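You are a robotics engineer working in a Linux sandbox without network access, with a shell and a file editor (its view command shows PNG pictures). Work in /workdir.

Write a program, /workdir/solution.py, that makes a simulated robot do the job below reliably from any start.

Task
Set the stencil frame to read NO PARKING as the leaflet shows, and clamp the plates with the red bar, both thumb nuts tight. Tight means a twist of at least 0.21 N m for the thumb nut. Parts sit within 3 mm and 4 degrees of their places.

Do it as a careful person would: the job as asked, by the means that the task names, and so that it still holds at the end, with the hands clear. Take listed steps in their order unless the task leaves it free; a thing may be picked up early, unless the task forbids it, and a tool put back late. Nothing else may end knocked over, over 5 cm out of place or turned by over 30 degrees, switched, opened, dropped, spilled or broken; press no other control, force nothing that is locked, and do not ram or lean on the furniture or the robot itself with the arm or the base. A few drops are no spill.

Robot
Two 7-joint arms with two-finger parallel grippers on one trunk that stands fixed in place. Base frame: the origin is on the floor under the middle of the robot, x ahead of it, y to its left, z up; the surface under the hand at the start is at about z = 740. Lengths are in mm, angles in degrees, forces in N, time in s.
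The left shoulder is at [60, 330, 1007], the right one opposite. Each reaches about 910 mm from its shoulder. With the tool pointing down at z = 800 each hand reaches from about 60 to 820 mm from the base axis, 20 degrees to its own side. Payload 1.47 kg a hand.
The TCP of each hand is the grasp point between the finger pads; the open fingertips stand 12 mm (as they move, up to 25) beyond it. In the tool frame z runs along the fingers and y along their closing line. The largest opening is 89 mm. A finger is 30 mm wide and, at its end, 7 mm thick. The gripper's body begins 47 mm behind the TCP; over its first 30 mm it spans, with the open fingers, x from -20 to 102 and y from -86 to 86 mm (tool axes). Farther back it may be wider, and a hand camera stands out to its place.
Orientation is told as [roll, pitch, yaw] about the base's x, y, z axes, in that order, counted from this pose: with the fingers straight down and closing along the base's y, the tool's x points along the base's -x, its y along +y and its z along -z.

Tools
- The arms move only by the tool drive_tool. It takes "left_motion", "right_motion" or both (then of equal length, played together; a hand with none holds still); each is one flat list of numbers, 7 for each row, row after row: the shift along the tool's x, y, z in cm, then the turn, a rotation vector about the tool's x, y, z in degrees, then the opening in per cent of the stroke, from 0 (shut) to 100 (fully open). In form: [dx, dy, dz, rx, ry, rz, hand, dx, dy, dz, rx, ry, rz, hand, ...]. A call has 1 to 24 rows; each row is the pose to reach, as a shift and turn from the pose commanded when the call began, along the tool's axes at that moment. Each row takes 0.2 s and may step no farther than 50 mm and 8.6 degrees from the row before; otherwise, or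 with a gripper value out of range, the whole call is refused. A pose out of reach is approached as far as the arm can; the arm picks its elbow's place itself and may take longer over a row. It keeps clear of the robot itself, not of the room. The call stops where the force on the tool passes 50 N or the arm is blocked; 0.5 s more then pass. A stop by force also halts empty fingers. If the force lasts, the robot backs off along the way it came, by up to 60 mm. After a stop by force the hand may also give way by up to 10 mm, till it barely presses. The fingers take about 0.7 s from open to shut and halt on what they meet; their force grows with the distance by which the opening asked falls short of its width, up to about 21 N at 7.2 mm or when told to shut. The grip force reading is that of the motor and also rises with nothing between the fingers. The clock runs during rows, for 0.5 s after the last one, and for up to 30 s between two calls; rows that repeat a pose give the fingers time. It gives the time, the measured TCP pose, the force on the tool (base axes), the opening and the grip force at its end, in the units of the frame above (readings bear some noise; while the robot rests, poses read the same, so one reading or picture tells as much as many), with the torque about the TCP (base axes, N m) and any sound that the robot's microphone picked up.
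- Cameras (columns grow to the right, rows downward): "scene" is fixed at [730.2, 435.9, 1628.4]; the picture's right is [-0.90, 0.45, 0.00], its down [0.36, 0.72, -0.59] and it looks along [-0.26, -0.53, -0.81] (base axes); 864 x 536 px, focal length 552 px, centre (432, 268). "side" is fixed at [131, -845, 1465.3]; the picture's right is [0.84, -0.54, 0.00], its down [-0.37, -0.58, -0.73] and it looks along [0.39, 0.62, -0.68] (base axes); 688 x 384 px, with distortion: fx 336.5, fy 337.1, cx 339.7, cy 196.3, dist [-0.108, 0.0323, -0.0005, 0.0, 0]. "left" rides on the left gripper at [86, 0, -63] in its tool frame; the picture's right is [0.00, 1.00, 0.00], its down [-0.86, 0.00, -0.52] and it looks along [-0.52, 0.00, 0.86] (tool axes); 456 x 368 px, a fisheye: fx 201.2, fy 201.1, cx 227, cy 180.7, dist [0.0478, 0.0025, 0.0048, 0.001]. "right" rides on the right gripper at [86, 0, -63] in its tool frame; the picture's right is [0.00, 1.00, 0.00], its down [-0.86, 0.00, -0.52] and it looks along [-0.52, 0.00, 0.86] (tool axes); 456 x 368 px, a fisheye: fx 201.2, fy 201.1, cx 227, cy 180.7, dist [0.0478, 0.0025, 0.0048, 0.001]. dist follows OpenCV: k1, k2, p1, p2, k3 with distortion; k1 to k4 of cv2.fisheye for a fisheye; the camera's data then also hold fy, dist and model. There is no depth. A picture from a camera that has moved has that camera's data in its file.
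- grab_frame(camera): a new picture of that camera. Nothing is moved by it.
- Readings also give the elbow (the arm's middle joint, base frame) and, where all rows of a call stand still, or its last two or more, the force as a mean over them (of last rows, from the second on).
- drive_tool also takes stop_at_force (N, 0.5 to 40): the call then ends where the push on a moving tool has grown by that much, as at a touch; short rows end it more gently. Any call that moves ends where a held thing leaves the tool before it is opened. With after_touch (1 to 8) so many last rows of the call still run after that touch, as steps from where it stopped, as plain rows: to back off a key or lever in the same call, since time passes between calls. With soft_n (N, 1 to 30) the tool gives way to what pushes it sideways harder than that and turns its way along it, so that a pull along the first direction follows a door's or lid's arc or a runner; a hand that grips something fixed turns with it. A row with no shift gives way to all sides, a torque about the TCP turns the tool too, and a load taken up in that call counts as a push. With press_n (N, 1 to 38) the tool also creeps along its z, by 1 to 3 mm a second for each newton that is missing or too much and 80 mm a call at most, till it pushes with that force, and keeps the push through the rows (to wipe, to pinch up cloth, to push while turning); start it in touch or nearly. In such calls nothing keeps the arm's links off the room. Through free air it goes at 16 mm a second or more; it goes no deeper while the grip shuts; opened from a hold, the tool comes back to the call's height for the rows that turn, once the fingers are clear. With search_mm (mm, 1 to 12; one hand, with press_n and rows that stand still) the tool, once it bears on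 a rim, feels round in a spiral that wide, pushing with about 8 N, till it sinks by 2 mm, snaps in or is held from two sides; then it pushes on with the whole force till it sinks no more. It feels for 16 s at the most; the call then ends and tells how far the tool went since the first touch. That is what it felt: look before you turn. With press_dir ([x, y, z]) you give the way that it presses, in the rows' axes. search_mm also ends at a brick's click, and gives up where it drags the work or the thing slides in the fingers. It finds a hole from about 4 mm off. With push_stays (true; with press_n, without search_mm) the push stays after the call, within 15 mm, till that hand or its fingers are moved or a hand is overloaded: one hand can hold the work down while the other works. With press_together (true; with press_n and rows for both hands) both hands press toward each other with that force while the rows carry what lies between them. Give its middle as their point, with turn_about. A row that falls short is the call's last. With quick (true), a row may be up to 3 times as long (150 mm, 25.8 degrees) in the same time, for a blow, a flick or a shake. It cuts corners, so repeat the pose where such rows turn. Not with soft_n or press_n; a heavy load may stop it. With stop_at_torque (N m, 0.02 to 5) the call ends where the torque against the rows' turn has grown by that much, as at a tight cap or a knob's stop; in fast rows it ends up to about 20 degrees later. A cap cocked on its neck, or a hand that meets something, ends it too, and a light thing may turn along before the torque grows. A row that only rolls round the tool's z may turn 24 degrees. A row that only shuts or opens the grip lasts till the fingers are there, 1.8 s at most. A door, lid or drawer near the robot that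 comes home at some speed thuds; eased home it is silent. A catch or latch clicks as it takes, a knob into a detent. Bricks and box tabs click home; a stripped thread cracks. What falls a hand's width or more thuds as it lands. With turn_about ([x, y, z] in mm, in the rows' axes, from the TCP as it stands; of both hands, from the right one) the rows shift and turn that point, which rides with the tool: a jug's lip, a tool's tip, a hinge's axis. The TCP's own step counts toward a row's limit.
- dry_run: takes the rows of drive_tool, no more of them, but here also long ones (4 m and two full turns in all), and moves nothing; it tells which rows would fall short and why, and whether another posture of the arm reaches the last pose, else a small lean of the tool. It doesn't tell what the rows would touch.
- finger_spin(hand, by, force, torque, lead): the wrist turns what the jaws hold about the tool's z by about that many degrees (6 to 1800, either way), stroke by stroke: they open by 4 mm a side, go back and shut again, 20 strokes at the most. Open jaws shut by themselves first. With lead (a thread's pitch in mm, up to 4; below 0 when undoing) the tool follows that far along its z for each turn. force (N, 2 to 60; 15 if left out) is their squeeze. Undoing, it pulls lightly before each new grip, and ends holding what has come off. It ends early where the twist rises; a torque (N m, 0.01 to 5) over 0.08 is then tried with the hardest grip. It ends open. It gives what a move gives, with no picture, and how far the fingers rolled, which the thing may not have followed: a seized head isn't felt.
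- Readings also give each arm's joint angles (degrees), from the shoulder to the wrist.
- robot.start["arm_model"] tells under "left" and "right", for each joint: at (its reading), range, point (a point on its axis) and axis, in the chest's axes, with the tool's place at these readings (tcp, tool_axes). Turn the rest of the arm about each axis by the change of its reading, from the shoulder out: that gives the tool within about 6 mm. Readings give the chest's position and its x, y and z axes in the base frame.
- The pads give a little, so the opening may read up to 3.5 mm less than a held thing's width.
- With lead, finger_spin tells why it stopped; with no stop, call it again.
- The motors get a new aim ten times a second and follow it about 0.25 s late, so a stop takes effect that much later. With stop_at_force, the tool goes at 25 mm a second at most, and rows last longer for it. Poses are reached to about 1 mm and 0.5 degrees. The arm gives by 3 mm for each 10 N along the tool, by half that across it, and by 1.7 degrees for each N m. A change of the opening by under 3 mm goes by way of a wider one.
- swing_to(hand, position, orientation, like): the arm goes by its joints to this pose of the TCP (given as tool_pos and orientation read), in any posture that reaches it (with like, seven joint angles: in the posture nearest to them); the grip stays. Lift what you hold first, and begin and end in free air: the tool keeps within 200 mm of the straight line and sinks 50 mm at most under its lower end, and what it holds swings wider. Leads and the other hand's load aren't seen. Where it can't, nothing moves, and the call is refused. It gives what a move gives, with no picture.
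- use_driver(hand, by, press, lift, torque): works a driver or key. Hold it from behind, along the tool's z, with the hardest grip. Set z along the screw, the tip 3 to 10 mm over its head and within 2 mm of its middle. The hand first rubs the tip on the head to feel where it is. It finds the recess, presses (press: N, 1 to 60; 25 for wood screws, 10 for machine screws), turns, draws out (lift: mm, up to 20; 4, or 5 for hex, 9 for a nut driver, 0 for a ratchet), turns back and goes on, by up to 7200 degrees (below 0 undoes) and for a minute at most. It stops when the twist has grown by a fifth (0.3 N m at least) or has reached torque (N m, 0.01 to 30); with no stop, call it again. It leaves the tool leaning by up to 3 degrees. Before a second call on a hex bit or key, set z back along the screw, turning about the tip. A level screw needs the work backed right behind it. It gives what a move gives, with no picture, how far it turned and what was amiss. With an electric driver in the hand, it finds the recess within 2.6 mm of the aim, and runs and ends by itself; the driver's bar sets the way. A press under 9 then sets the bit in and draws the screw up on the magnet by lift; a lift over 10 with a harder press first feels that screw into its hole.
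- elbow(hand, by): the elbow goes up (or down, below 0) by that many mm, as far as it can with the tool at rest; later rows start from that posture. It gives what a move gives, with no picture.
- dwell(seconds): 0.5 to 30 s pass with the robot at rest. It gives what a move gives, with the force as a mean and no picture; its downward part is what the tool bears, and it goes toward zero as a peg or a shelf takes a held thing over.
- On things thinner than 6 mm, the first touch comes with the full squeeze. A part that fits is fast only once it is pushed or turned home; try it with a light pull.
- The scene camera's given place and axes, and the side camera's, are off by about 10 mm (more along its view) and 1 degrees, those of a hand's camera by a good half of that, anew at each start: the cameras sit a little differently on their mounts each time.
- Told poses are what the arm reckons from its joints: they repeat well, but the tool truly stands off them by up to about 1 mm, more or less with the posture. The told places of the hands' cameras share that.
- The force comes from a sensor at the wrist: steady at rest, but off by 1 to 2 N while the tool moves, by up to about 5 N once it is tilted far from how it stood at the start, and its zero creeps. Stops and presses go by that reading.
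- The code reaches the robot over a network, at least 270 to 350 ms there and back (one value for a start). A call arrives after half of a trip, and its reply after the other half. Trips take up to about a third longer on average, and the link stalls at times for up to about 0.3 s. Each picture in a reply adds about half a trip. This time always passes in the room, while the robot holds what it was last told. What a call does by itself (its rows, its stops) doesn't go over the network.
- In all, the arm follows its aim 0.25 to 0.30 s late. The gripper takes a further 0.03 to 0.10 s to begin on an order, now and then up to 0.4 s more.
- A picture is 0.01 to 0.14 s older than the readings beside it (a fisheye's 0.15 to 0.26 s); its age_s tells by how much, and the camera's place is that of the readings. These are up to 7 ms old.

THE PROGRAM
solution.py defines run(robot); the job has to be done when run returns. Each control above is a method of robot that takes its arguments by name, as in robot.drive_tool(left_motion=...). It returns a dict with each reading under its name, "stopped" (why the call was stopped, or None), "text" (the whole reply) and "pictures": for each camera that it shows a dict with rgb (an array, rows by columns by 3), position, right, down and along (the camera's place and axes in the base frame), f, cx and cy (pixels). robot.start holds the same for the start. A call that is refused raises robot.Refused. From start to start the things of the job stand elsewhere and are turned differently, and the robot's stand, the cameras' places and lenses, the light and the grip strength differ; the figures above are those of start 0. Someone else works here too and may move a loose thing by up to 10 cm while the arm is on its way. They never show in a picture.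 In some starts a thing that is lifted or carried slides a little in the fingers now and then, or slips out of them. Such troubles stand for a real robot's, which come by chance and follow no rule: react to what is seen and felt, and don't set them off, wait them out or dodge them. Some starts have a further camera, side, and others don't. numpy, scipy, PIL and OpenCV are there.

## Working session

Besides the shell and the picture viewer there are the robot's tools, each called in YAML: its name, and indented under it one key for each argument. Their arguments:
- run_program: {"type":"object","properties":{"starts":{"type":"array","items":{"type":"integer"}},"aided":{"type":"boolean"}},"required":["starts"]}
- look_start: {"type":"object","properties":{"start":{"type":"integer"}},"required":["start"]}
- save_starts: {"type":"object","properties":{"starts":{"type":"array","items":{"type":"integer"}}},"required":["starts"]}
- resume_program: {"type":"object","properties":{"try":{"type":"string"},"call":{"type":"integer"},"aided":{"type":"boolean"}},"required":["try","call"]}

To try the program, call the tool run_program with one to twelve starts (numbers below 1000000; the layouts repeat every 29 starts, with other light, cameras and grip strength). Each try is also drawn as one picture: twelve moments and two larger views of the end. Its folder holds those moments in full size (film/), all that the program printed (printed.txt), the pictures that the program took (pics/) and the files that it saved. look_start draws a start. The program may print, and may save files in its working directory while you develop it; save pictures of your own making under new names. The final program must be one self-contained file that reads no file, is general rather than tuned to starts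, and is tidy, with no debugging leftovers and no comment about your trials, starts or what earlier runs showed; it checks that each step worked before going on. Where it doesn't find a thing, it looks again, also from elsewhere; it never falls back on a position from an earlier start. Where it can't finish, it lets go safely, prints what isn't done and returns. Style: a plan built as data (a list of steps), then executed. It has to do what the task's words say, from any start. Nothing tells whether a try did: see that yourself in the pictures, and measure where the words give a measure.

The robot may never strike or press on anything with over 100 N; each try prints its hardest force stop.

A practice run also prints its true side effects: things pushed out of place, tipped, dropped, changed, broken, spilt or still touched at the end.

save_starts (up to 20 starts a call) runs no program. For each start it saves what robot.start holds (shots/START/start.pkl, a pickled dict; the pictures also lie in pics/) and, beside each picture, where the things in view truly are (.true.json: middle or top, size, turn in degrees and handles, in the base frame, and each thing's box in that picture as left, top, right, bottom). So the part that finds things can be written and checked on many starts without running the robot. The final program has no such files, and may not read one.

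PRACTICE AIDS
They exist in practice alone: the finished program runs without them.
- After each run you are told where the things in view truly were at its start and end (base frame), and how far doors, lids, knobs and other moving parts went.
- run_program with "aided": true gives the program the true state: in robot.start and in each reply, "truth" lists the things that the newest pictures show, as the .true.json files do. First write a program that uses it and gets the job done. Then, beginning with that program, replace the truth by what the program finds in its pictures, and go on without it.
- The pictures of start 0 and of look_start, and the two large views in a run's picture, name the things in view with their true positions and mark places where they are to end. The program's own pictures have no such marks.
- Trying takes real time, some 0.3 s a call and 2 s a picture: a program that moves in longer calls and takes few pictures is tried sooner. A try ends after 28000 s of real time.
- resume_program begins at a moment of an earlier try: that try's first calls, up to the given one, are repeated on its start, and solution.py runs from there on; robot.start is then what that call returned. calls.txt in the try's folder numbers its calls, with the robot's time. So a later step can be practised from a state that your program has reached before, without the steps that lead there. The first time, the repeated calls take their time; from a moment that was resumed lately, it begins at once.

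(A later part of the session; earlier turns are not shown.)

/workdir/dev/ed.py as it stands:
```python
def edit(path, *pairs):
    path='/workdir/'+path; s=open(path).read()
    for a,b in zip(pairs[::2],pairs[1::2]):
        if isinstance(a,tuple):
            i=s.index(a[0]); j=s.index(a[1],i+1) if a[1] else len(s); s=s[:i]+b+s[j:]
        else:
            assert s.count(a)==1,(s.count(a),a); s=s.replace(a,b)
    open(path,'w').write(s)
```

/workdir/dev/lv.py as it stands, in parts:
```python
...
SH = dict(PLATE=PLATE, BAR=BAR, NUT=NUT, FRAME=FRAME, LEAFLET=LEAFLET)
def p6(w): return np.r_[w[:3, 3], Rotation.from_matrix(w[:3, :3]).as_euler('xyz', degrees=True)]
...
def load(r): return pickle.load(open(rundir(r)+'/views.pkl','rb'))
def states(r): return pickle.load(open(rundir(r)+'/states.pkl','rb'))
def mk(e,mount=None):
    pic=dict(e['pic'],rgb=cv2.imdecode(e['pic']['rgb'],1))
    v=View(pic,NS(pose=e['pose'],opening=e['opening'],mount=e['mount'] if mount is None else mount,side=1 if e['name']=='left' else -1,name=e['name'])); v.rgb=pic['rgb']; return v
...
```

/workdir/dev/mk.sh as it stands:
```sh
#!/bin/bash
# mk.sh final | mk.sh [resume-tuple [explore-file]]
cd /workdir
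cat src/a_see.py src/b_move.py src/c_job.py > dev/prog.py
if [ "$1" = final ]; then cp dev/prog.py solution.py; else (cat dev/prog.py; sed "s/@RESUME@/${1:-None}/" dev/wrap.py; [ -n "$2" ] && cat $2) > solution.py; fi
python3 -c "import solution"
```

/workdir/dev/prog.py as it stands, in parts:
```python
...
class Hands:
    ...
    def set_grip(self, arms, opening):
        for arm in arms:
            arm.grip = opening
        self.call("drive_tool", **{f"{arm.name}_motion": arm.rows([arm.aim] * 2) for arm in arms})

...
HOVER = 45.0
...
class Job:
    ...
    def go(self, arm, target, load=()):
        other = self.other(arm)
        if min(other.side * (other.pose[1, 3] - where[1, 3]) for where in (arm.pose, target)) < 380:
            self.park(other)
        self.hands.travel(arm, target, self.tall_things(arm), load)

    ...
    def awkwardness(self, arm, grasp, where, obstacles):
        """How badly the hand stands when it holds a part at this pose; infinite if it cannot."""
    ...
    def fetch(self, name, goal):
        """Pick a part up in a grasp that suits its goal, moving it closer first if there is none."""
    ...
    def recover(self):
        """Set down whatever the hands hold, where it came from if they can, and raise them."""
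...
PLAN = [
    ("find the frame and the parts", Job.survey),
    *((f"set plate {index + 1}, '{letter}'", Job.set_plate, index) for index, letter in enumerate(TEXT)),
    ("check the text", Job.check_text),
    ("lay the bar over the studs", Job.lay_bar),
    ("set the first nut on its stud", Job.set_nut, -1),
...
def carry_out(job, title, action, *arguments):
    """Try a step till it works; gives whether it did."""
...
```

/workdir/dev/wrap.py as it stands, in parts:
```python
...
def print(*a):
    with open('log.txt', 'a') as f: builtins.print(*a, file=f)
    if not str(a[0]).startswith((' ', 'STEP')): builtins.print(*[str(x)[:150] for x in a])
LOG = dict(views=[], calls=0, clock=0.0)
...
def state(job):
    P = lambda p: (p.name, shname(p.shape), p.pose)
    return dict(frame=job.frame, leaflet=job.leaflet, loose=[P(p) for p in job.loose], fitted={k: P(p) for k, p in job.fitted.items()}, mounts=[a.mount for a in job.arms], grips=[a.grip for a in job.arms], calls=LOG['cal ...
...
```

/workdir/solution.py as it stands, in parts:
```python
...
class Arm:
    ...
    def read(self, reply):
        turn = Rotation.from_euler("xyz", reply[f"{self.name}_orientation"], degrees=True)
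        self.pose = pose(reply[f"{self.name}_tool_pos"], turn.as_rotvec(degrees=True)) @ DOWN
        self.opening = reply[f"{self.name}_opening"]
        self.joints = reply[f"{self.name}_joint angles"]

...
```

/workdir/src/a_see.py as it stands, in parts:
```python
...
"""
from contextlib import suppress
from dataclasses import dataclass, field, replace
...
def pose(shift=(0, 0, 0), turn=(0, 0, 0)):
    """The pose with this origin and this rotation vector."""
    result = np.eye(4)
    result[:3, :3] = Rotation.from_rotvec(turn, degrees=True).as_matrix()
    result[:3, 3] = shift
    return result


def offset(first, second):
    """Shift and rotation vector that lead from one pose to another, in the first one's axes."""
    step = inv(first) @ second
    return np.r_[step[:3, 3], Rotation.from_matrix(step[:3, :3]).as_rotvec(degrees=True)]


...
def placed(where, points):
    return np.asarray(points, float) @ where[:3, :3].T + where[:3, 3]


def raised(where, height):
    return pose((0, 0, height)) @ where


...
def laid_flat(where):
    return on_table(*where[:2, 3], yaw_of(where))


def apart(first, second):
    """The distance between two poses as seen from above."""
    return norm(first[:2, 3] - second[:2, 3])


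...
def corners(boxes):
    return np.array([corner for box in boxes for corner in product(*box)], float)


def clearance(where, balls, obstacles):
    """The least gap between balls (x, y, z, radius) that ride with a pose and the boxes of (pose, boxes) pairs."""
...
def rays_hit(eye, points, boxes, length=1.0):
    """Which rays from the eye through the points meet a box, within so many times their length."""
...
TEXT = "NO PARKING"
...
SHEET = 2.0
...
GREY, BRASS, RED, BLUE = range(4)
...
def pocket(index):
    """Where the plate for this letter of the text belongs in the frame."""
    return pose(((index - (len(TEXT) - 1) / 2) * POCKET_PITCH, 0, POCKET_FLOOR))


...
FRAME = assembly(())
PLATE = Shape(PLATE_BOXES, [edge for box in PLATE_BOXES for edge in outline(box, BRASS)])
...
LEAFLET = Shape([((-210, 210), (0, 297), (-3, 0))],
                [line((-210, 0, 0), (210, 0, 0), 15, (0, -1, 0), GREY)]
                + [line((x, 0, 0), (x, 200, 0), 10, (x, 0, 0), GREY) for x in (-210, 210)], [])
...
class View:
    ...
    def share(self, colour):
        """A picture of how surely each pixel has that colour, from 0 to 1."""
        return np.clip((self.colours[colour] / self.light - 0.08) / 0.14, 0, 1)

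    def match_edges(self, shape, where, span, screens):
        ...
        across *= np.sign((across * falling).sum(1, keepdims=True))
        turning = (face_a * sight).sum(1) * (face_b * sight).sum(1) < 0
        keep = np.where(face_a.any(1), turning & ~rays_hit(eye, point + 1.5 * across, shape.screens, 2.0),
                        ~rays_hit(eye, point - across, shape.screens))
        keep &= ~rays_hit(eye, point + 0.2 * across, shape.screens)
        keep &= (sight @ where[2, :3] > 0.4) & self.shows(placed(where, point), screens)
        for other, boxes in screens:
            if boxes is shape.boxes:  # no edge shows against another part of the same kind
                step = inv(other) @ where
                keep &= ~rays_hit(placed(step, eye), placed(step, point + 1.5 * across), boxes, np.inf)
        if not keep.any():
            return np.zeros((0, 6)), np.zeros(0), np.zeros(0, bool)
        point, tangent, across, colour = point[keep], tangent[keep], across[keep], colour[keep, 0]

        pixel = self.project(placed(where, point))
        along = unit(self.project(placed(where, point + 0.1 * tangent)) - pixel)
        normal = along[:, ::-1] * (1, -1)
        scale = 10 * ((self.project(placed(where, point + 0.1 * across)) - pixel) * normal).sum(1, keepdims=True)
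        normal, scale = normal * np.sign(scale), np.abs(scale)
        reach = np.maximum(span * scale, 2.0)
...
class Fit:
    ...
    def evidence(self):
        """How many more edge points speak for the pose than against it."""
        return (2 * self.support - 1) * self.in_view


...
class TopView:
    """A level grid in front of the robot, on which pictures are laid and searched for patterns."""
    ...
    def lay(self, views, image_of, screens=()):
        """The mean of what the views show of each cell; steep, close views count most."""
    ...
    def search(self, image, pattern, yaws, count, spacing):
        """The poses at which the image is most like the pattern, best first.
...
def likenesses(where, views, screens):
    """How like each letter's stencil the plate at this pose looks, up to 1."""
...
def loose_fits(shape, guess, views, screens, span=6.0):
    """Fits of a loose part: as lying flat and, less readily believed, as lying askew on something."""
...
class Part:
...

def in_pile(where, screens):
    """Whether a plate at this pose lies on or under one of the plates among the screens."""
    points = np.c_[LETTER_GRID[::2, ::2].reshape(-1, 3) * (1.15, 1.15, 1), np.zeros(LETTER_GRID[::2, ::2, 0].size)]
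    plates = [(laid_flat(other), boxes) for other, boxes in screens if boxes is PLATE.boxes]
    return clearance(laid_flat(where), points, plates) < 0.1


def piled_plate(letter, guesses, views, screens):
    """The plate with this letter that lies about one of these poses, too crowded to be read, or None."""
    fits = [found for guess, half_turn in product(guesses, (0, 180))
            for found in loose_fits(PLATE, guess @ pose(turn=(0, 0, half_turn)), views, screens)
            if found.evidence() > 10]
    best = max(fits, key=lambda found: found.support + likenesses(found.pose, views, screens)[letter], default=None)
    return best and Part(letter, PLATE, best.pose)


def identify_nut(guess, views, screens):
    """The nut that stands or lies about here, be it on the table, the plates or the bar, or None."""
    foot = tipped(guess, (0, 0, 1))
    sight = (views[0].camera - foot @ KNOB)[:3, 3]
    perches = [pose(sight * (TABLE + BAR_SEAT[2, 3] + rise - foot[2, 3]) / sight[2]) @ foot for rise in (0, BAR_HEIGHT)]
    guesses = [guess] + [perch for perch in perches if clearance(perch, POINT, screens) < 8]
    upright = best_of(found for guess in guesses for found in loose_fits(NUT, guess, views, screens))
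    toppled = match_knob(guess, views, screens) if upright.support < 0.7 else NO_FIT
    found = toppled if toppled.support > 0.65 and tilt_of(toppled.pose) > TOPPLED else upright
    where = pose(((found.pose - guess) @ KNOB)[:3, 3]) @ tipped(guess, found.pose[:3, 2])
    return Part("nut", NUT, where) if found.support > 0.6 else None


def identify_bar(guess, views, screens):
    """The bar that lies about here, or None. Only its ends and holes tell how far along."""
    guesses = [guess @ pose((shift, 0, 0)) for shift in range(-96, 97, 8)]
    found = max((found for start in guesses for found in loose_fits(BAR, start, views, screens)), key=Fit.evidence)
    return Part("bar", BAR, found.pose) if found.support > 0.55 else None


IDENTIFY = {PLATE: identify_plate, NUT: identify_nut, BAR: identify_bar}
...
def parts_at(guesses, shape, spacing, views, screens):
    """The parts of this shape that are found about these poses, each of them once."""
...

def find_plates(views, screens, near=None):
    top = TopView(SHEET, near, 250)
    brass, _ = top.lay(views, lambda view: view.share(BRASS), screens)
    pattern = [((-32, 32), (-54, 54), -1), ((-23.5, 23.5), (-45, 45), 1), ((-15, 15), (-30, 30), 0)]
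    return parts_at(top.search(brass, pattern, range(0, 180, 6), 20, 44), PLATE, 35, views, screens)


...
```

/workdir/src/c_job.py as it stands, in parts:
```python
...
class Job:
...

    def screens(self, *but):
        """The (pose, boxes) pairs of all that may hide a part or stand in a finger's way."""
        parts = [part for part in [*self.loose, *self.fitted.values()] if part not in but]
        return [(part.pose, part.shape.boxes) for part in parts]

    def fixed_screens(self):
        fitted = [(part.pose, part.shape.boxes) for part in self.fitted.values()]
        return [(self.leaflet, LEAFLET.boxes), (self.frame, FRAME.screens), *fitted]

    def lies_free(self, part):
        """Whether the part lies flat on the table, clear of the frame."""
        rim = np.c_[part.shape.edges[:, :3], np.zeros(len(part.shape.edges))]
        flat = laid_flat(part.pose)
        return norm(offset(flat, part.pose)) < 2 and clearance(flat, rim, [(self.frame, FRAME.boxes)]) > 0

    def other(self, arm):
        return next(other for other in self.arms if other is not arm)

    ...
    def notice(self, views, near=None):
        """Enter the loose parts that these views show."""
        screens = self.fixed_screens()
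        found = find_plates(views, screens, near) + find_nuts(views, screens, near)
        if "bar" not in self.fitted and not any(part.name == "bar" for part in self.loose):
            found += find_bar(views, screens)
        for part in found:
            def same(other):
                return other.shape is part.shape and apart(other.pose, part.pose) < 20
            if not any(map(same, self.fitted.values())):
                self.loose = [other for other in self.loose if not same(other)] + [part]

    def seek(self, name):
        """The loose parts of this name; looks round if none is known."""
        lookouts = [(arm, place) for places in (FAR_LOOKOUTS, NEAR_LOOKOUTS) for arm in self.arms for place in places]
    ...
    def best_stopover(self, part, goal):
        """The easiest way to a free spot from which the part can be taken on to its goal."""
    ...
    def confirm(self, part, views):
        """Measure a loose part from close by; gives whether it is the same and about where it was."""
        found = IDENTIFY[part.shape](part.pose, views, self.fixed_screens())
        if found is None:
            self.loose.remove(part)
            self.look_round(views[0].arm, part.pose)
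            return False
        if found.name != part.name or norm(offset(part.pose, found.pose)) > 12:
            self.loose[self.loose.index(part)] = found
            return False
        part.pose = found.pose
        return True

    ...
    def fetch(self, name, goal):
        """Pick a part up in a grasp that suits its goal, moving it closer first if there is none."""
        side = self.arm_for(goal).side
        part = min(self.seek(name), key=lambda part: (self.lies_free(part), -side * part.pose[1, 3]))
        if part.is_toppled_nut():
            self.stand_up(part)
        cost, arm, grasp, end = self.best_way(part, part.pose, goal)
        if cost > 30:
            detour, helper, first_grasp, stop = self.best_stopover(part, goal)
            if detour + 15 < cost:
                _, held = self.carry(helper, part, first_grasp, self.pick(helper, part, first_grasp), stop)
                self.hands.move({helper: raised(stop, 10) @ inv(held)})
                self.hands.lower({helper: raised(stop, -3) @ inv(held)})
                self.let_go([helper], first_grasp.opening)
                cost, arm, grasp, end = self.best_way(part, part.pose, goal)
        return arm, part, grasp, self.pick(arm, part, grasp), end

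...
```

```bash
cd /workdir/dev; python3 - <<'E'
from ed import edit
import re
s=open('/workdir/src/a_see.py').read()
a=s.index('def in_pile('); b=s.index('def identify_nut(')
s=s[:a]+'''def in_pile(where, screens):
    """Whether a plate at this pose lies on or under one of the plates among the screens."""
    points = np.array(list(product(range(-21, 22, 7), range(-42, 43, 7), [SHEET], [0.1])))
    plates = [(laid_flat(other), boxes) for other, boxes in screens if boxes is PLATE.boxes]
    return clearance(laid_flat(where), points, plates) < 0


def piled_plate(letter, guesses, views, screens):
    """The plate that lies across another about one of these poses, or None.

    Brass on brass cannot be read, so it is found by its free outline and taken to bear this letter."""
    fits = [found for guess, half_turn in product(guesses, (0, 180))
            for found in loose_fits(PLATE, guess @ pose(turn=(0, 0, half_turn)), views, screens)
            if found.support > 0.7 and found.evidence() > 14 and in_pile(found.pose, screens)]
    scores = [found.evidence() + 30 * likenesses(found.pose, views, screens)[letter] for found in fits]
    return Part(letter, PLATE, fits[np.argmax(scores)].pose) if fits else None


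'''+s[b:]
open('/workdir/src/a_see.py','w').write(s)
edit('src/a_see.py','range(-96, 97, 8)','range(-70, 71, 10)',
'''                step = inv(other) @ where
                keep &= ~rays_hit(placed(step, eye), placed(step, point + 1.5 * across), boxes, np.inf)
''','''                step = inv(other) @ where
                for beside in (1.5, -3):
                    keep &= ~rays_hit(placed(step, eye), placed(step, point + beside * across), boxes, np.inf)
''','''def find_plates(views, screens, near=None):
    top = TopView(SHEET, near, 250)
    brass, _ = top.lay(views, lambda view: view.share(BRASS), screens)
    pattern = [((-32, 32), (-54, 54), -1), ((-23.5, 23.5), (-45, 45), 1), ((-15, 15), (-30, 30), 0)]
    return parts_at(top.search(brass, pattern, range(0, 180, 6), 20, 44), PLATE, 35, views, screens)
''','''PLATE_PATTERN = [((-32, 32), (-54, 54), -1), ((-23.5, 23.5), (-45, 45), 1), ((-15, 15), (-30, 30), 0)]


def find_plates(views, screens, near=None):
    top = TopView(SHEET, near, 250)
    brass, _ = top.lay(views, lambda view: view.share(BRASS), screens)
    return parts_at(top.search(brass, PLATE_PATTERN, range(0, 180, 6), 20, 44), PLATE, 35, views, screens)


def find_piled_plate(letter, views, screens, near=None):
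    top = TopView(0, near, 250)
    brass, shown = top.lay(views, lambda view: view.share(BRASS), screens)
    guesses = top.search(np.where(shown, brass, 0.3), PLATE_PATTERN, range(0, 180, 6), 8, 8)
    found = piled_plate(letter, [guess for guess in guesses if in_pile(guess, screens)], views, screens)
    return [found] if found else []
''')
edit('src/c_job.py','''    def screens(self, *but):
        """The (pose, boxes) pairs of all that may hide a part or stand in a finger's way."""
        parts = [part for part in [*self.loose, *self.fitted.values()] if part not in but]
        return [(part.pose, part.shape.boxes) for part in parts]
''','''    def parts(self):
        return [*self.loose, *self.fitted.values()]

    def screens(self, *but):
        """The (pose, boxes) pairs of all that may hide a part or stand in a finger's way."""
        return [(part.pose, part.shape.boxes) for part in self.parts() if part not in but]
''','''    def lies_free(self, part):
        """Whether the part lies flat on the table, clear of the frame."""
        rim = np.c_[part.shape.edges[:, :3], np.zeros(len(part.shape.edges))]
        flat = laid_flat(part.pose)
        return norm(offset(flat, part.pose)) < 2 and clearance(flat, rim, [(self.frame, FRAME.boxes)]) > 0
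''','''    def piled(self, part, *but):
        return part.shape is PLATE and in_pile(part.pose, self.screens(part, *but))

    def lies_free(self, part):
        """Whether the part lies flat on the table, clear of the frame and of other plates."""
        rim = np.c_[part.shape.edges[:, :3], np.zeros(len(part.shape.edges))]
        flat = laid_flat(part.pose)
        return (norm(offset(flat, part.pose)) < 2 and clearance(flat, rim, [(self.frame, FRAME.boxes)]) > 0
                and not self.piled(part))
''','''        for part in found:
            def same(other):
                return other.shape is part.shape and apart(other.pose, part.pose) < 20
            if not any(map(same, self.fitted.values())):
                self.loose = [other for other in self.loose if not same(other)] + [part]
''','''        for part in found:
            same = [other for other in self.parts() if other.shape is part.shape and apart(other.pose, part.pose) < 20]
            if all(other in self.loose for other in same) and not self.piled(part, *same):
                self.loose = [other for other in self.loose if other not in same] + [part]
        missing = list(Counter(TEXT) - Counter(part.name for part in self.parts()))
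        if missing:
            self.loose += find_piled_plate(missing[0], views[-1:], screens + self.screens(), near)
''','''        found = IDENTIFY[part.shape](part.pose, views, self.fixed_screens())
        if found is None:
''','''        found = IDENTIFY[part.shape](part.pose, views, self.fixed_screens())
        if self.piled(found or part, part):
            found = piled_plate(part.name, [part.pose], views, self.fixed_screens() + self.screens(part))
        if found is None:
''','''        if cost > 30:
            detour, helper, first_grasp, stop = self.best_stopover(part, goal)
            if detour + 15 < cost:
''','''        if cost > 30 or self.piled(part):
            detour, helper, first_grasp, stop = self.best_stopover(part, goal)
            if detour + 15 < cost or self.piled(part):
''','''        """Pick a part up in a grasp that suits its goal, moving it closer first if there is none."""''',
'''        """Pick a part up in a grasp that suits its goal; one that lies badly goes to a free spot first."""''')
edit('src/a_see.py','from contextlib import suppress','from collections import Counter\nfrom contextlib import suppress')
E
cd ..; dev/mk.sh final; cp bak/final_047.py solution.py; cd dev; cat t60.py | head -20; cat > t66.py <<'E'
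from lv import *
import time
L={e['n']:e for e in load('047_start58019')}; s=states('047_start58019')[0]
fx=[(s['leaflet'],LEAFLET.boxes),(s['frame'],FRAME.screens)]
print([(n,p6(p)[[0,1,5]]) for n,_,p in s['loose']])
blank=[p for n,_,p in s['loose'] if n==' '][0]
sc=fx+[(p,SH[k].boxes) for n,k,p in s['loose'] if n!='N']
for n in sorted(L)[:26]+[131,133,135,138]:
    t=time.time(); P=find_piled_plate('N',[mk(L[n])],sc,None if n<30 else blank); print(n,[p6(p.pose) for p in P],round(time.time()-t,1))
E
python3 t66.py; ls x*.py
```

```text
from lv import *
import time
start=pickle.load(open('/workdir/shots/0/start.pkl','rb'))
def job_of(s):
    job=Job(NS(start=start)); P=lambda t: Part(t[0],SH[t[1]],t[2])
    job.frame,job.leaflet,job.fitted=s['frame'],s['leaflet'],{k:P(t) for k,t in s['fitted'].items()}
    return job
if __name__=='__main__':
    job=job_of(states('038_start381920')[14]); L=load('042'); sc=job.fixed_screens()
    for ids in [[i] for i in (7,10,11,12,13,14,15,16,21,22,23,24,32)]+[[13,14],[13,14,15],[13,14,15,16]]:
        t=time.time(); r=find_nuts([mk(L[i]) for i in ids],sc)
        print(ids,[(*(p.pose@KNOB)[:3,3].round().astype(int).tolist(),round(tilt_of(p.pose))) for p in r],f'{time.time()-t:.1f}s')
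[('I', array([ 541.22, -412.59,   44.37])), ('N', array([ 754.59, -379.69,  -11.96])), (' ', array([ 714.57,  285.79, -156.92])), ('A', array([ 682.94, -225.8 ,  -58.38])), ('G', array([ 718.56,  -43.85, -103.65])), ('N', array([ 716.44,  386.42, -101.03])), ('P', array([469.25, 338.51,  61.31])), ('K', array([729.99,  46.46, -72.82])), ('O', array([ 670.6 , -121.16,  -92.29])), ('R', array([545.06, 499.72, -69.55])), ('nut', array([610.98, 341.07,  -0.  ])), ('nut', array([ 383.54, -289.45,    0.  ])), ('bar', array([439.72, -18.65,  89.58]))]
3 [] 0.5
4 [] 0.5
9 [] 0.5
11 [] 0.5
14 [] 0.5
16 [] 0.5
20 [] 0.5
23 [] 0.5
25 [] 1.3
28 [] 0.5
31 [] 0.1
41 [] 0.9
43 [array([ 686.94,  327.92,  742.56,    0.5 ,    0.7 , -115.89])] 3.3
46 [array([ 687.56,  328.54,  740.09,   -0.02,    0.03, -115.55])] 3.6
49 [array([ 686.77,  327.43,  742.62,   -0.21,   -0.32, -115.55])] 4.2
52 [array([ 686.04,  327.99,  740.02,   -0.  ,   -0.01, -115.59])] 3.6
55 [array([ 686.89,  327.54,  743.48,    0.55,    0.12, -115.46])] 3.6
59 [] 0.2
66 [array([ 685.74,  329.9 ,  740.26,   -0.04,    0.02, -115.68])] 2.0
76 [] 0.1
82 [] 0.1
89 [] 0.1
91 [] 0.1
93 [] 0.1
96 [array([ 685.96,  328.53,  740.02,    0.  ,    0.01, -115.43])] 2.3
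98 [] 0.1
131 [array([ 687.42,  327.27,  742.78,   -0.47,   -0.51, -115.47])] 3.5
133 [array([ 685.6 ,  328.2 ,  740.02,   -0.  ,   -0.01, -115.73])] 0.6
135 [array([ 687.58,  327.18,  742.85,   -0.7 ,   -0.25, -115.54])] 3.3
138 [array([ 685.75,  328.26,  740.02,   -0.  ,   -0.  , -115.61])] 0.6
x1.py
x2.py
x3.py
x4.py
x5.py
x6.py
x7.py
x8.py
x9.py
```

```bash
cd /workdir; nproc; sed -n 70,100p dev/wrap.py; cat > dev/x10.py <<'E'

TRIES = 8
def explore(job):
    rng = np.random.default_rng(int(abs(job.arms[0].pose[0, 3]) * 10))
    carry_out(job, *PLAN[0]); S = {}
    for index in range(4):
        try:
            arm, plate, grasp, held, goal = job.fetch(TEXT[index], job.frame @ pocket(index))
            others = [p for p in (job.fitted.values() if index == 3 else job.loose) if p.shape is PLATE and p is not plate]
            for _ in range(500):
                under = others[rng.integers(len(others))]
                spot = laid_flat(under.pose @ pose((rng.uniform(-45, 45), rng.uniform(-70, 70), 0), (0, 0, rng.uniform(0, 360) if index < 3 else rng.uniform(-30, 30))))
                if in_pile(spot, job.screens(plate)) and job.awkwardness(arm, grasp, spot, []) < grasp.cost + 10: break
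            job.go(arm, raised(spot, HOVER) @ inv(held), placed(held, corners(plate.shape.boxes)))
            job.hands.set_grip([arm], 30); job.sources = {}
            plate.pose = spot @ pose((*rng.uniform(-35, 35, 2), 0))
            print(f"DROP {plate.name!r} on {under.name!r} {offset(under.pose, spot)[[0, 1, 5]]} call {LOG['calls']} view {len(LOG['views'])}")
        except Trouble as t:
            print('drop failed', t)
        job.recover()
        S[index + 2] = state(job); pickle.dump(S, open('drops.pkl', 'wb'))
        if not carry_out(job, *PLAN[1 + index]):
            print('GAVE UP'); return
    print('ALL SET')
E
dev/mk.sh None dev/x10.py
```

```text
2
            if number == 1:
                print(' mounts', *[offset(CAMERA_MOUNT, a.mount) for a in job.arms]); print(' frame', p6(job.frame), 'leaflet', p6(job.leaflet))
                print(' parts', [(p.name, *np.round(p6(p.pose)[[0, 1, 5]]).astype(int).tolist()) for p in job.loose])
        else:
            states[len(PLAN) + 1] = state(job); print(f"ALL DONE calls {LOG['calls']} t={LOG['clock']} real={time.time()-t0:.0f}")
    finally:
        pickle.dump(states, open('states.pkl', 'wb'))
        for v in LOG['views']: v['pic'] = dict(v['pic'], rgb=cv2.imencode('.png', np.asarray(v['pic']['rgb']))[1])
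        pickle.dump(LOG['views'], open('views.pkl', 'wb'))
```

run_program:
  starts: [29001,29002,29003,29004,29005,29006,29008,29009]

```text
start 29001: the program ran to its end; ended at 513 s after 189 calls; force stops 0; side effects: none; picture: runs/048_start29001/film.png
truly, at the start (base frame, mm): stencil frame middle [523.0, -92.0, 758.0], turned -91.0 degrees; letter n plate middle [710.0, 159.0, 750.0], turned -59.0 degrees; letter o plate middle [655.0, -238.0, 750.0], turned -76.0 degrees; blank plate middle [663.0, 46.0, 750.0], turned -100.0 degrees; letter p plate middle [514.0, 268.0, 750.0], turned -91.0 degrees; letter a plate middle [708.0, -355.0, 750.0], turned -99.0 degrees; letter r plate middle [692.0, 290.0, 750.0], turned 98.0 degrees; letter k plate middle [644.0, -44.0, 750.0], turned -85.0 degrees; letter i plate middle [417.0, -446.0, 750.0], turned -77.0 degrees; letter n plate middle [643.0, -515.0, 750.0], turned 134.0 degrees; letter g plate middle [668.0, -137.0, 750.0], turned -13.0 degrees; clamp bar middle [413.0, -13.0, 748.0], turned -95.0 degrees; thumb nut middle [328.0, -72.0, 749.0], turned -119.0 degrees; thumb nut middle [436.0, -530.0, 749.0], turned -41.0 degrees; leaflet middle [879.0, -155.0, 873.0], turned -87.0 degrees
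truly, at the end (base frame, mm): stencil frame middle [523.0, -92.0, 758.0], turned -91.0 degrees; letter n plate middle [525.0, 137.0, 755.0], turned -90.0 degrees; letter o plate middle [525.0, 86.0, 755.0], turned -90.0 degrees; blank plate middle [524.0, 35.0, 755.0], turned -91.0 degrees; letter p plate middle [524.0, -16.0, 755.0], turned -91.0 degrees; letter a plate middle [708.0, -355.0, 750.0], turned -99.0 degrees; letter r plate middle [692.0, 290.0, 750.0], turned 98.0 degrees; letter k plate middle [644.0, -44.0, 750.0], turned -85.0 degrees; letter i plate middle [417.0, -446.0, 750.0], turned -77.0 degrees; letter n plate middle [643.0, -515.0, 750.0], turned 134.0 degrees; letter g plate middle [668.0, -137.0, 750.0], turned -13.0 degrees; clamp bar middle [413.0, -13.0, 748.0], turned -95.0 degrees; thumb nut middle [328.0, -72.0, 749.0], turned -119.0 degrees; thumb nut middle [436.0, -530.0, 749.0], turned -41.0 degrees; leaflet middle [879.0, -155.0, 873.0], turned -87.0 degrees
DROP 'N' on ' ' [  4.78 -31.59  33.04] call 29 view 11
set plate 1, 'N': the part does not lie where it was seen
DROP 'O' on 'N' [ 27.42 -26.98 135.15] call 71 view 20
set plate 2, 'O': the part does not lie where it was seen
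DROP ' ' on 'P' [-21.05  24.96 -39.57] call 113 view 30
set plate 3, ' ': the part does not lie where it was seen
DROP 'P' on ' ' [-18.87  51.35 -15.83] call 153 view 40
set plate 4, 'P': the part does not lie where it was seen
set plate 4, 'P': the part does not lie where it was seen
ALL SET

start 29002: the program ran to its end; ended at 530 s after 187 calls; force stops 0; side effects: none; picture: runs/048_start29002/film.png
truly, at the start (base frame, mm): stencil frame middle [524.0, 24.0, 758.0], turned -90.0 degrees; letter n plate middle [646.0, 239.0, 750.0], turned -107.0 degrees; letter o plate middle [668.0, -105.0, 750.0], turned -87.0 degrees; blank plate middle [659.0, 89.0, 750.0], turned -95.0 degrees; letter p plate middle [379.0, 344.0, 750.0], turned 72.0 degrees; letter a plate middle [403.0, -433.0, 750.0], turned -176.0 degrees; letter r plate middle [758.0, 394.0, 750.0], turned -102.0 degrees; letter k plate middle [692.0, -209.0, 750.0], turned 139.0 degrees; letter i plate middle [511.0, -463.0, 750.0], turned 127.0 degrees; letter n plate middle [789.0, -332.0, 750.0], turned -29.0 degrees; letter g plate middle [671.0, -4.0, 750.0], turned 54.0 degrees; clamp bar middle [378.0, -1.0, 748.0], turned -86.0 degrees; thumb nut middle [528.0, 423.0, 749.0], turned -28.0 degrees; thumb nut middle [628.0, -336.0, 749.0], turned 52.0 degrees
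truly, at the end (base frame, mm): stencil frame middle [524.0, 24.0, 758.0], turned -90.0 degrees; letter n plate middle [523.0, 254.0, 755.0], turned -90.0 degrees; letter o plate middle [523.0, 202.0, 755.0], turned -90.0 degrees; blank plate middle [524.0, 152.0, 755.0], turned -90.0 degrees; letter p plate middle [524.0, 100.0, 755.0], turned -90.0 degrees; letter a plate middle [403.0, -433.0, 750.0], turned -176.0 degrees; letter r plate middle [758.0, 394.0, 750.0], turned -102.0 degrees; letter k plate middle [692.0, -209.0, 750.0], turned 139.0 degrees; letter i plate middle [511.0, -463.0, 750.0], turned 127.0 degrees; letter n plate middle [789.0, -332.0, 750.0], turned -29.0 degrees; letter g plate middle [671.0, -4.0, 750.0], turned 52.0 degrees; clamp bar middle [378.0, -1.0, 748.0], turned -86.0 degrees; thumb nut middle [528.0, 423.0, 749.0], turned -28.0 degrees; thumb nut middle [628.0, -336.0, 749.0], turned 52.0 degrees; leaflet middle [873.0, -38.0, 873.0], turned -91.0 degrees
DROP 'N' on 'G' [-31.23  32.33  -0.31] call 30 view 11
set plate 1, 'N': the part does not lie where it was seen
DROP 'O' on 'I' [  -5.72  -62.97 -162.26] call 71 view 20
DROP ' ' on 'G' [41.73 -8.09 68.37] call 110 view 27
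set plate 3, ' ': the part does not lie where it was seen
DROP 'P' on 'N' [13.35 61.8  20.75] call 150 view 37
set plate 4, 'P': the part does not lie where it was seen
ALL SET

start 29003: the program ran to its end; ended at 545 s after 188 calls; force stops 0; side effects: none; picture: runs/048_start29003/film.png
truly, at the start (base frame, mm): stencil frame middle [456.0, -68.0, 758.0], turned -91.0 degrees; letter n plate middle [728.0, 154.0, 750.0], turned -15.0 degrees; letter o plate middle [628.0, -27.0, 750.0], turned -127.0 degrees; blank plate middle [287.0, 64.0, 750.0], turned 3.0 degrees; letter p plate middle [368.0, 413.0, 750.0], turned -140.0 degrees; letter a plate middle [609.0, -263.0, 750.0], turned -98.0 degrees; letter r plate middle [527.0, 320.0, 750.0], turned 164.0 degrees; letter k plate middle [600.0, 111.0, 750.0], turned 18.0 degrees; letter i plate middle [522.0, -421.0, 750.0], turned -85.0 degrees; letter n plate middle [643.0, -381.0, 750.0], turned -89.0 degrees; letter g plate middle [608.0, -134.0, 750.0], turned 123.0 degrees; clamp bar middle [353.0, 4.0, 748.0], turned -88.0 degrees; thumb nut middle [301.0, 245.0, 749.0], turned -147.0 degrees; thumb nut middle [303.0, -446.0, 749.0], turned -46.0 degrees
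truly, at the end (base frame, mm): stencil frame middle [456.0, -68.0, 758.0], turned -91.0 degrees; letter n plate middle [462.0, 161.0, 755.0], turned -91.0 degrees; letter o plate middle [460.0, 110.0, 755.0], turned -92.0 degrees; blank plate middle [459.0, 60.0, 755.0], turned -91.0 degrees; letter p plate middle [458.0, 9.0, 755.0], turned -92.0 degrees; letter a plate middle [609.0, -264.0, 750.0], turned -99.0 degrees; letter r plate middle [527.0, 320.0, 750.0], turned 164.0 degrees; letter k plate middle [600.0, 111.0, 750.0], turned 18.0 degrees; letter i plate middle [522.0, -421.0, 750.0], turned -85.0 degrees; letter n plate middle [643.0, -381.0, 750.0], turned -89.0 degrees; letter g plate middle [608.0, -134.0, 750.0], turned 123.0 degrees; clamp bar middle [353.0, 4.0, 748.0], turned -88.0 degrees; thumb nut middle [301.0, 245.0, 749.0], turned -147.0 degrees; thumb nut middle [303.0, -446.0, 749.0], turned -46.0 degrees; leaflet middle [823.0, -149.0, 873.0], turned -89.0 degrees
DROP 'N' on 'R' [  -9.26   -7.03 -179.09] call 29 view 11
set plate 1, 'N': the part does not lie where it was seen
DROP 'O' on 'A' [-16.92  64.81 135.72] call 71 view 21
set plate 2, 'O': the part does not lie where it was seen
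DROP ' ' on 'R' [ -17.63  -50.32 -136.  ] call 113 view 31
set plate 3, ' ': the part does not lie where it was seen
DROP 'P' on 'N' [ 37.85 -24.39  29.67] call 151 view 40
set plate 4, 'P': the part does not lie where it was seen
set plate 4, 'P': the part does not lie where it was seen
ALL SET

start 29004: the program ran to its end; ended at 526 s after 190 calls; force stops 0; side effects: none; picture: runs/048_start29004/film.png
truly, at the start (base frame, mm): stencil frame middle [516.0, -124.0, 758.0], turned -88.0 degrees; letter n plate middle [520.0, 331.0, 750.0], turned -108.0 degrees; letter o plate middle [661.0, -313.0, 750.0], turned -93.0 degrees; blank plate middle [654.0, -28.0, 750.0], turned -59.0 degrees; letter p plate middle [663.0, 228.0, 750.0], turned -114.0 degrees; letter a plate middle [686.0, -439.0, 750.0], turned -92.0 degrees; letter r plate middle [692.0, 85.0, 750.0], turned -54.0 degrees; letter k plate middle [655.0, -123.0, 750.0], turned -81.0 degrees; letter i plate middle [385.0, -485.0, 750.0], turned 119.0 degrees; letter n plate middle [631.0, -562.0, 750.0], turned -42.0 degrees; letter g plate middle [643.0, -202.0, 750.0], turned -89.0 degrees; clamp bar middle [421.0, -73.0, 748.0], turned -90.0 degrees; thumb nut middle [350.0, 3.0, 749.0], turned -17.0 degrees; thumb nut middle [539.0, -605.0, 749.0], turned 150.0 degrees
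truly, at the end (base frame, mm): stencil frame middle [515.0, -124.0, 758.0], turned -88.0 degrees; letter n plate middle [508.0, 105.0, 755.0], turned -88.0 degrees; letter o plate middle [510.0, 55.0, 755.0], turned -88.0 degrees; blank plate middle [512.0, 3.0, 755.0], turned -88.0 degrees; letter p plate middle [514.0, -47.0, 755.0], turned -88.0 degrees; letter a plate middle [686.0, -439.0, 750.0], turned -92.0 degrees; letter r plate middle [692.0, 85.0, 750.0], turned -54.0 degrees; letter k plate middle [655.0, -123.0, 750.0], turned -81.0 degrees; letter i plate middle [385.0, -485.0, 750.0], turned 119.0 degrees; letter n plate middle [631.0, -562.0, 750.0], turned -42.0 degrees; letter g plate middle [643.0, -202.0, 750.0], turned -89.0 degrees; clamp bar middle [421.0, -73.0, 748.0], turned -90.0 degrees; thumb nut middle [350.0, 3.0, 749.0], turned -17.0 degrees; thumb nut middle [539.0, -605.0, 749.0], turned 150.0 degrees; leaflet middle [881.0, -158.0, 873.0], turned -95.0 degrees
DROP 'N' on ' ' [ 31.83  -7.72 119.6 ] call 29 view 11
set plate 1, 'N': the part does not lie where it was seen
DROP 'O' on 'A' [-0.51 -2.1  90.98] call 72 view 21
set plate 2, 'O': the part does not lie where it was seen
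DROP ' ' on 'R' [29.54 -3.52 94.94] call 116 view 31
set plate 3, ' ': the part does not lie where it was seen
DROP 'P' on 'N' [ 11.5   32.58 -28.55] call 156 view 41
set plate 4, 'P': the part does not lie where it was seen
ALL SET

start 29005: the program ran to its end; ended at 505 s after 184 calls; force stops 0; side effects: none; picture: runs/048_start29005/film.png
truly, at the start (base frame, mm): stencil frame middle [560.0, -144.0, 758.0], turned -89.0 degrees; letter n plate middle [716.0, 148.0, 750.0], turned 73.0 degrees; letter o plate middle [725.0, -298.0, 750.0], turned -75.0 degrees; blank plate middle [699.0, 25.0, 750.0], turned -61.0 degrees; letter p plate middle [576.0, 263.0, 750.0], turned 35.0 degrees; letter a plate middle [716.0, -400.0, 750.0], turned -73.0 degrees; letter r plate middle [701.0, 261.0, 750.0], turned 166.0 degrees; letter k plate middle [721.0, -86.0, 750.0], turned -100.0 degrees; letter i plate middle [621.0, -548.0, 750.0], turned -122.0 degrees; letter n plate middle [816.0, -427.0, 750.0], turned 164.0 degrees; letter g plate middle [727.0, -200.0, 750.0], turned -101.0 degrees; clamp bar middle [444.0, -77.0, 748.0], turned -89.0 degrees; thumb nut middle [498.0, 222.0, 749.0], turned 156.0 degrees; thumb nut middle [396.0, -284.0, 749.0], turned 75.0 degrees
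truly, at the end (base frame, mm): stencil frame middle [560.0, -144.0, 758.0], turned -89.0 degrees; letter n plate middle [557.0, 85.0, 755.0], turned -90.0 degrees; letter o plate middle [558.0, 34.0, 755.0], turned -89.0 degrees; blank plate middle [558.0, -17.0, 755.0], turned -90.0 degrees; letter p plate middle [559.0, -68.0, 755.0], turned -89.0 degrees; letter a plate middle [716.0, -400.0, 750.0], turned -73.0 degrees; letter r plate middle [701.0, 261.0, 750.0], turned 166.0 degrees; letter k plate middle [721.0, -86.0, 750.0], turned -100.0 degrees; letter i plate middle [621.0, -548.0, 750.0], turned -122.0 degrees; letter n plate middle [816.0, -427.0, 750.0], turned 164.0 degrees; letter g plate middle [727.0, -200.0, 750.0], turned -101.0 degrees; clamp bar middle [444.0, -77.0, 748.0], turned -89.0 degrees; thumb nut middle [498.0, 222.0, 749.0], turned 156.0 degrees; thumb nut middle [396.0, -284.0, 749.0], turned 75.0 degrees; leaflet middle [929.0, -74.0, 873.0], turned -101.0 degrees
DROP 'N' on ' ' [ -2.98  36.03 120.36] call 29 view 11
set plate 1, 'N': the part does not lie where it was seen
DROP 'O' on 'A' [ 32.84 -52.77 -34.09] call 71 view 21
set plate 2, 'O': the part does not lie where it was seen
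DROP ' ' on 'K' [-26.22   2.44 101.54] call 110 view 30
set plate 3, ' ': the part does not lie where it was seen
DROP 'P' on ' ' [-42.93 -37.68 -29.49] call 151 view 40
set plate 4, 'P': the part does not lie where it was seen
ALL SET

start 29006: the program ran to its end; ended at 630 s after 218 calls; force stops 0; side effects: none; picture: runs/048_start29006/film.png
truly, at the start (base frame, mm): stencil frame middle [514.0, 36.0, 758.0], turned -90.0 degrees; letter n plate middle [634.0, 270.0, 750.0], turned -108.0 degrees; letter o plate middle [655.0, -93.0, 750.0], turned -81.0 degrees; blank plate middle [685.0, 187.0, 750.0], turned -84.0 degrees; letter p plate middle [564.0, 438.0, 750.0], turned -164.0 degrees; letter a plate middle [679.0, -177.0, 750.0], turned -86.0 degrees; letter r plate middle [796.0, 326.0, 750.0], turned -24.0 degrees; letter k plate middle [655.0, 109.0, 750.0], turned -98.0 degrees; letter i plate middle [404.0, -375.0, 750.0], turned -37.0 degrees; letter n plate middle [728.0, -302.0, 750.0], turned 77.0 degrees; letter g plate middle [680.0, 26.0, 750.0], turned 84.0 degrees; clamp bar middle [383.0, 76.0, 748.0], turned -97.0 degrees; thumb nut middle [649.0, 441.0, 749.0], turned -85.0 degrees; thumb nut middle [606.0, -289.0, 749.0], turned 118.0 degrees
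truly, at the end (base frame, mm): stencil frame middle [514.0, 36.0, 758.0], turned -90.0 degrees; letter n plate middle [513.0, 265.0, 755.0], turned -90.0 degrees; letter o plate middle [513.0, 215.0, 755.0], turned -90.0 degrees; blank plate middle [514.0, 163.0, 755.0], turned -90.0 degrees; letter p plate middle [514.0, 113.0, 755.0], turned -89.0 degrees; letter a plate middle [679.0, -177.0, 750.0], turned -86.0 degrees; letter r plate middle [796.0, 326.0, 750.0], turned -24.0 degrees; letter k plate middle [655.0, 109.0, 750.0], turned -98.0 degrees; letter i plate middle [404.0, -375.0, 750.0], turned -37.0 degrees; letter n plate middle [728.0, -302.0, 750.0], turned 77.0 degrees; letter g plate middle [680.0, 27.0, 750.0], turned 83.0 degrees; clamp bar middle [383.0, 76.0, 748.0], turned -97.0 degrees; thumb nut middle [649.0, 441.0, 749.0], turned -85.0 degrees; thumb nut middle [606.0, -289.0, 749.0], turned 118.0 degrees; leaflet middle [862.0, 29.0, 873.0], turned -85.0 degrees
DROP 'N' on 'G' [-12.71  33.2   25.4 ] call 31 view 11
set plate 1, 'N': the part does not lie where it was seen
DROP 'O' on 'I' [ 42.69  61.01 -53.35] call 74 view 20
set plate 2, 'O': the part does not lie where it was seen
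DROP ' ' on 'P' [  44.3   -52.56 -101.54] call 128 view 32
set plate 3, ' ': the part does not lie where it was seen
set plate 3, ' ': the part does not lie where it was seen
set plate 3, ' ': the part does not lie where it was seen
set plate 3, ' ': the part does not lie where it was seen
DROP 'P' on 'O' [ 26.89 -18.66  20.85] call 184 view 47
set plate 4, 'P': the part does not lie where it was seen
ALL SET

start 29008: the program ran to its end; ended at 1487 s after 330 calls; force stops 0; side effects: none; picture: runs/048_start29008/film.png
truly, at the start (base frame, mm): stencil frame middle [491.0, 16.0, 758.0], turned -89.0 degrees; letter n plate middle [539.0, 458.0, 750.0], turned -29.0 degrees; letter o plate middle [654.0, -144.0, 750.0], turned 97.0 degrees; blank plate middle [668.0, 209.0, 750.0], turned -116.0 degrees; letter p plate middle [511.0, 353.0, 750.0], turned -89.0 degrees; letter a plate middle [722.0, -339.0, 750.0], turned -145.0 degrees; letter r plate middle [655.0, 315.0, 750.0], turned 37.0 degrees; letter k plate middle [617.0, 63.0, 750.0], turned -93.0 degrees; letter i plate middle [485.0, -398.0, 750.0], turned 12.0 degrees; letter n plate middle [629.0, -354.0, 750.0], turned -172.0 degrees; letter g plate middle [633.0, -39.0, 750.0], turned 112.0 degrees; clamp bar middle [329.0, 117.0, 748.0], turned 90.0 degrees; thumb nut middle [384.0, 75.0, 749.0], turned 128.0 degrees; thumb nut middle [650.0, -213.0, 749.0], turned 12.0 degrees
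truly, at the end (base frame, mm): stencil frame middle [491.0, 16.0, 758.0], turned -89.0 degrees; letter n plate middle [486.0, 245.0, 755.0], turned -89.0 degrees; letter o plate middle [488.0, 194.0, 755.0], turned -89.0 degrees; blank plate middle [488.0, 143.0, 755.0], turned -89.0 degrees; letter p plate middle [491.0, 161.0, 767.0], turned -91.0 degrees; letter a plate middle [722.0, -339.0, 750.0], turned -145.0 degrees; letter r plate middle [655.0, 315.0, 750.0], turned 37.0 degrees; letter k plate middle [617.0, 63.0, 750.0], turned -93.0 degrees; letter i plate middle [485.0, -398.0, 750.0], turned 12.0 degrees; letter n plate middle [629.0, -354.0, 750.0], turned -172.0 degrees; letter g plate middle [633.0, -39.0, 750.0], turned 112.0 degrees; clamp bar middle [329.0, 117.0, 748.0], turned 90.0 degrees; thumb nut middle [384.0, 75.0, 749.0], turned 128.0 degrees; thumb nut middle [650.0, -213.0, 749.0], turned 12.0 degrees; leaflet middle [875.0, 66.0, 873.0], turned -79.0 degrees; line paint can middle [988.0, 520.0, 855.0], turned -70.0 degrees
DROP 'N' on 'P' [  1.7  -49.78  41.78] call 29 view 11
set plate 1, 'N': the part does not lie where it was seen
DROP 'O' on 'G' [-30.08  42.71  31.98] call 70 view 21
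set plate 2, 'O': the part does not lie where it was seen
set plate 2, 'O': the part does not lie where it was seen
set plate 2, 'O': the part does not lie where it was seen
DROP ' ' on 'P' [ -4.82 -27.6   23.61] call 122 view 36
set plate 3, ' ': the part does not lie where it was seen
set plate 3, ' ': the part does not lie where it was seen
DROP 'P' on 'O' [33.61 -0.41 -3.48] call 166 view 48
set plate 4, 'P': the part does not lie where it was seen
set plate 4, 'P': the part does not lie where it was seen
set plate 4, 'P': the part does not lie where it was seen
set plate 4, 'P': the part does not lie where it was seen
set plate 4, 'P': the part does not lie where it was seen
set plate 4, 'P': the part does not lie where it was seen
set plate 4, 'P': the part does not lie where it was seen
set plate 4, 'P': the part does not lie where it was seen
GAVE UP

start 29009: the program ran to its end; ended at 1792 s after 330 calls; force stops 0; side effects: none; picture: runs/048_start29009/film.png
truly, at the start (base frame, mm): stencil frame middle [471.0, -35.0, 758.0], turned -87.0 degrees; letter n plate middle [641.0, 92.0, 750.0], turned -105.0 degrees; letter o plate middle [606.0, -221.0, 750.0], turned -74.0 degrees; blank plate middle [665.0, 325.0, 750.0], turned 72.0 degrees; letter p plate middle [422.0, 360.0, 750.0], turned -2.0 degrees; letter a plate middle [724.0, -318.0, 750.0], turned -115.0 degrees; letter r plate middle [629.0, 209.0, 750.0], turned -111.0 degrees; letter k plate middle [635.0, 5.0, 750.0], turned -87.0 degrees; letter i plate middle [395.0, -464.0, 750.0], turned 24.0 degrees; letter n plate middle [764.0, -442.0, 750.0], turned 82.0 degrees; letter g plate middle [611.0, -70.0, 750.0], turned -82.0 degrees; clamp bar middle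 [361.0, -24.0, 748.0], turned 93.0 degrees; thumb nut middle [513.0, 419.0, 749.0], turned 32.0 degrees; thumb nut middle [486.0, -407.0, 749.0], turned -153.0 degrees; leaflet middle [831.0, 19.0, 873.0], turned -83.0 degrees
truly, at the end (base frame, mm): stencil frame middle [471.0, -35.0, 758.0], turned -87.0 degrees; letter n plate middle [458.0, 194.0, 755.0], turned -87.0 degrees; letter o plate middle [459.0, 147.0, 762.0], turned -88.0 degrees; blank plate middle [665.0, 325.0, 750.0], turned 72.0 degrees; letter p plate middle [422.0, 360.0, 750.0], turned -2.0 degrees; letter a plate middle [724.0, -318.0, 750.0], turned -115.0 degrees; letter r plate middle [630.0, 209.0, 750.0], turned -111.0 degrees; letter k plate middle [635.0, 5.0, 750.0], turned -87.0 degrees; letter i plate middle [395.0, -464.0, 750.0], turned 24.0 degrees; letter n plate middle [764.0, -442.0, 750.0], turned 82.0 degrees; letter g plate middle [463.0, 122.0, 761.0], turned -87.0 degrees; clamp bar middle [361.0, -24.0, 748.0], turned 93.0 degrees; thumb nut middle [513.0, 419.0, 749.0], turned 32.0 degrees; thumb nut middle [486.0, -407.0, 749.0], turned -153.0 degrees; leaflet middle [831.0, 19.0, 873.0], turned -83.0 degrees
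DROP 'N' on 'R' [  5.16 -61.06 -56.67] call 29 view 11
set plate 1, 'N': the part does not lie where it was seen
DROP 'O' on 'G' [-28.13  -5.79   1.57] call 70 view 20
set plate 2, 'O': the part does not lie where it was seen
set plate 2, 'O': the plate does not lie in its pocket
set plate 2, 'O': the part does not lie where it was seen
set plate 2, 'O': the part does not lie where it was seen
set plate 2, 'O': the part does not lie where it was seen
set plate 2, 'O': the part does not lie where it was seen
set plate 2, 'O': the part does not lie where it was seen
set plate 2, 'O': the part does not lie where it was seen
GAVE UP
```

```bash
cd /workdir; ls -ld --time-style=full-iso runs/048*/log.txt | cut -c30-; dev/mk.sh final; awk 'length>120' solution.py; python3 -m pyflakes solution.py 2>&1 | head; diff bak/final_047.py solution.py | grep -c '^[<>]'; cd dev; python3 - <<'E'
from lv import *
ims=[]
for r,ids in (('048_start29009',(21,22,23,24)),('048_start29008',(49,50,51,52))):
    L=load(r); ims.append(np.hstack([cv2.imdecode(L[i]['pic']['rgb'],1)[...,::-1] for i in ids])); print([(i,L[i]['who']) for i in range(ids[0]-1,ids[0]+9)])
cv2.imwrite('/workdir/v/a.png',np.vstack(ims))
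E
```

```text
69 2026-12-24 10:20:20.637882741 +0000 runs/048_start29001/log.txt
99 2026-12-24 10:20:13.185882427 +0000 runs/048_start29002/log.txt
96 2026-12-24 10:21:09.129884787 +0000 runs/048_start29003/log.txt
02 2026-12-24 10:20:51.189884030 +0000 runs/048_start29004/log.txt
90 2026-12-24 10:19:22.385880284 +0000 runs/048_start29005/log.txt
28 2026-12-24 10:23:18.193890230 +0000 runs/048_start29006/log.txt
31 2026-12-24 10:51:07.990270190 +0000 runs/048_start29008/log.txt
89 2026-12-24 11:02:52.562108439 +0000 runs/048_start29009/log.txt
python3.13: No module named pyflakes
87
[(20, 'pick'), (21, 'pick'), (22, 'look_round'), (23, 'pick'), (24, 'pick'), (25, 'carry'), (26, 'pick'), (27, 'carry'), (28, 'set_plate'), (29, 'inspect')]
[(48, 'pick'), (49, 'pick'), (50, 'look_round'), (51, 'seek'), (52, 'seek'), (53, 'seek'), (54, 'seek'), (55, 'seek'), (56, 'seek'), (57, 'seek')]
```

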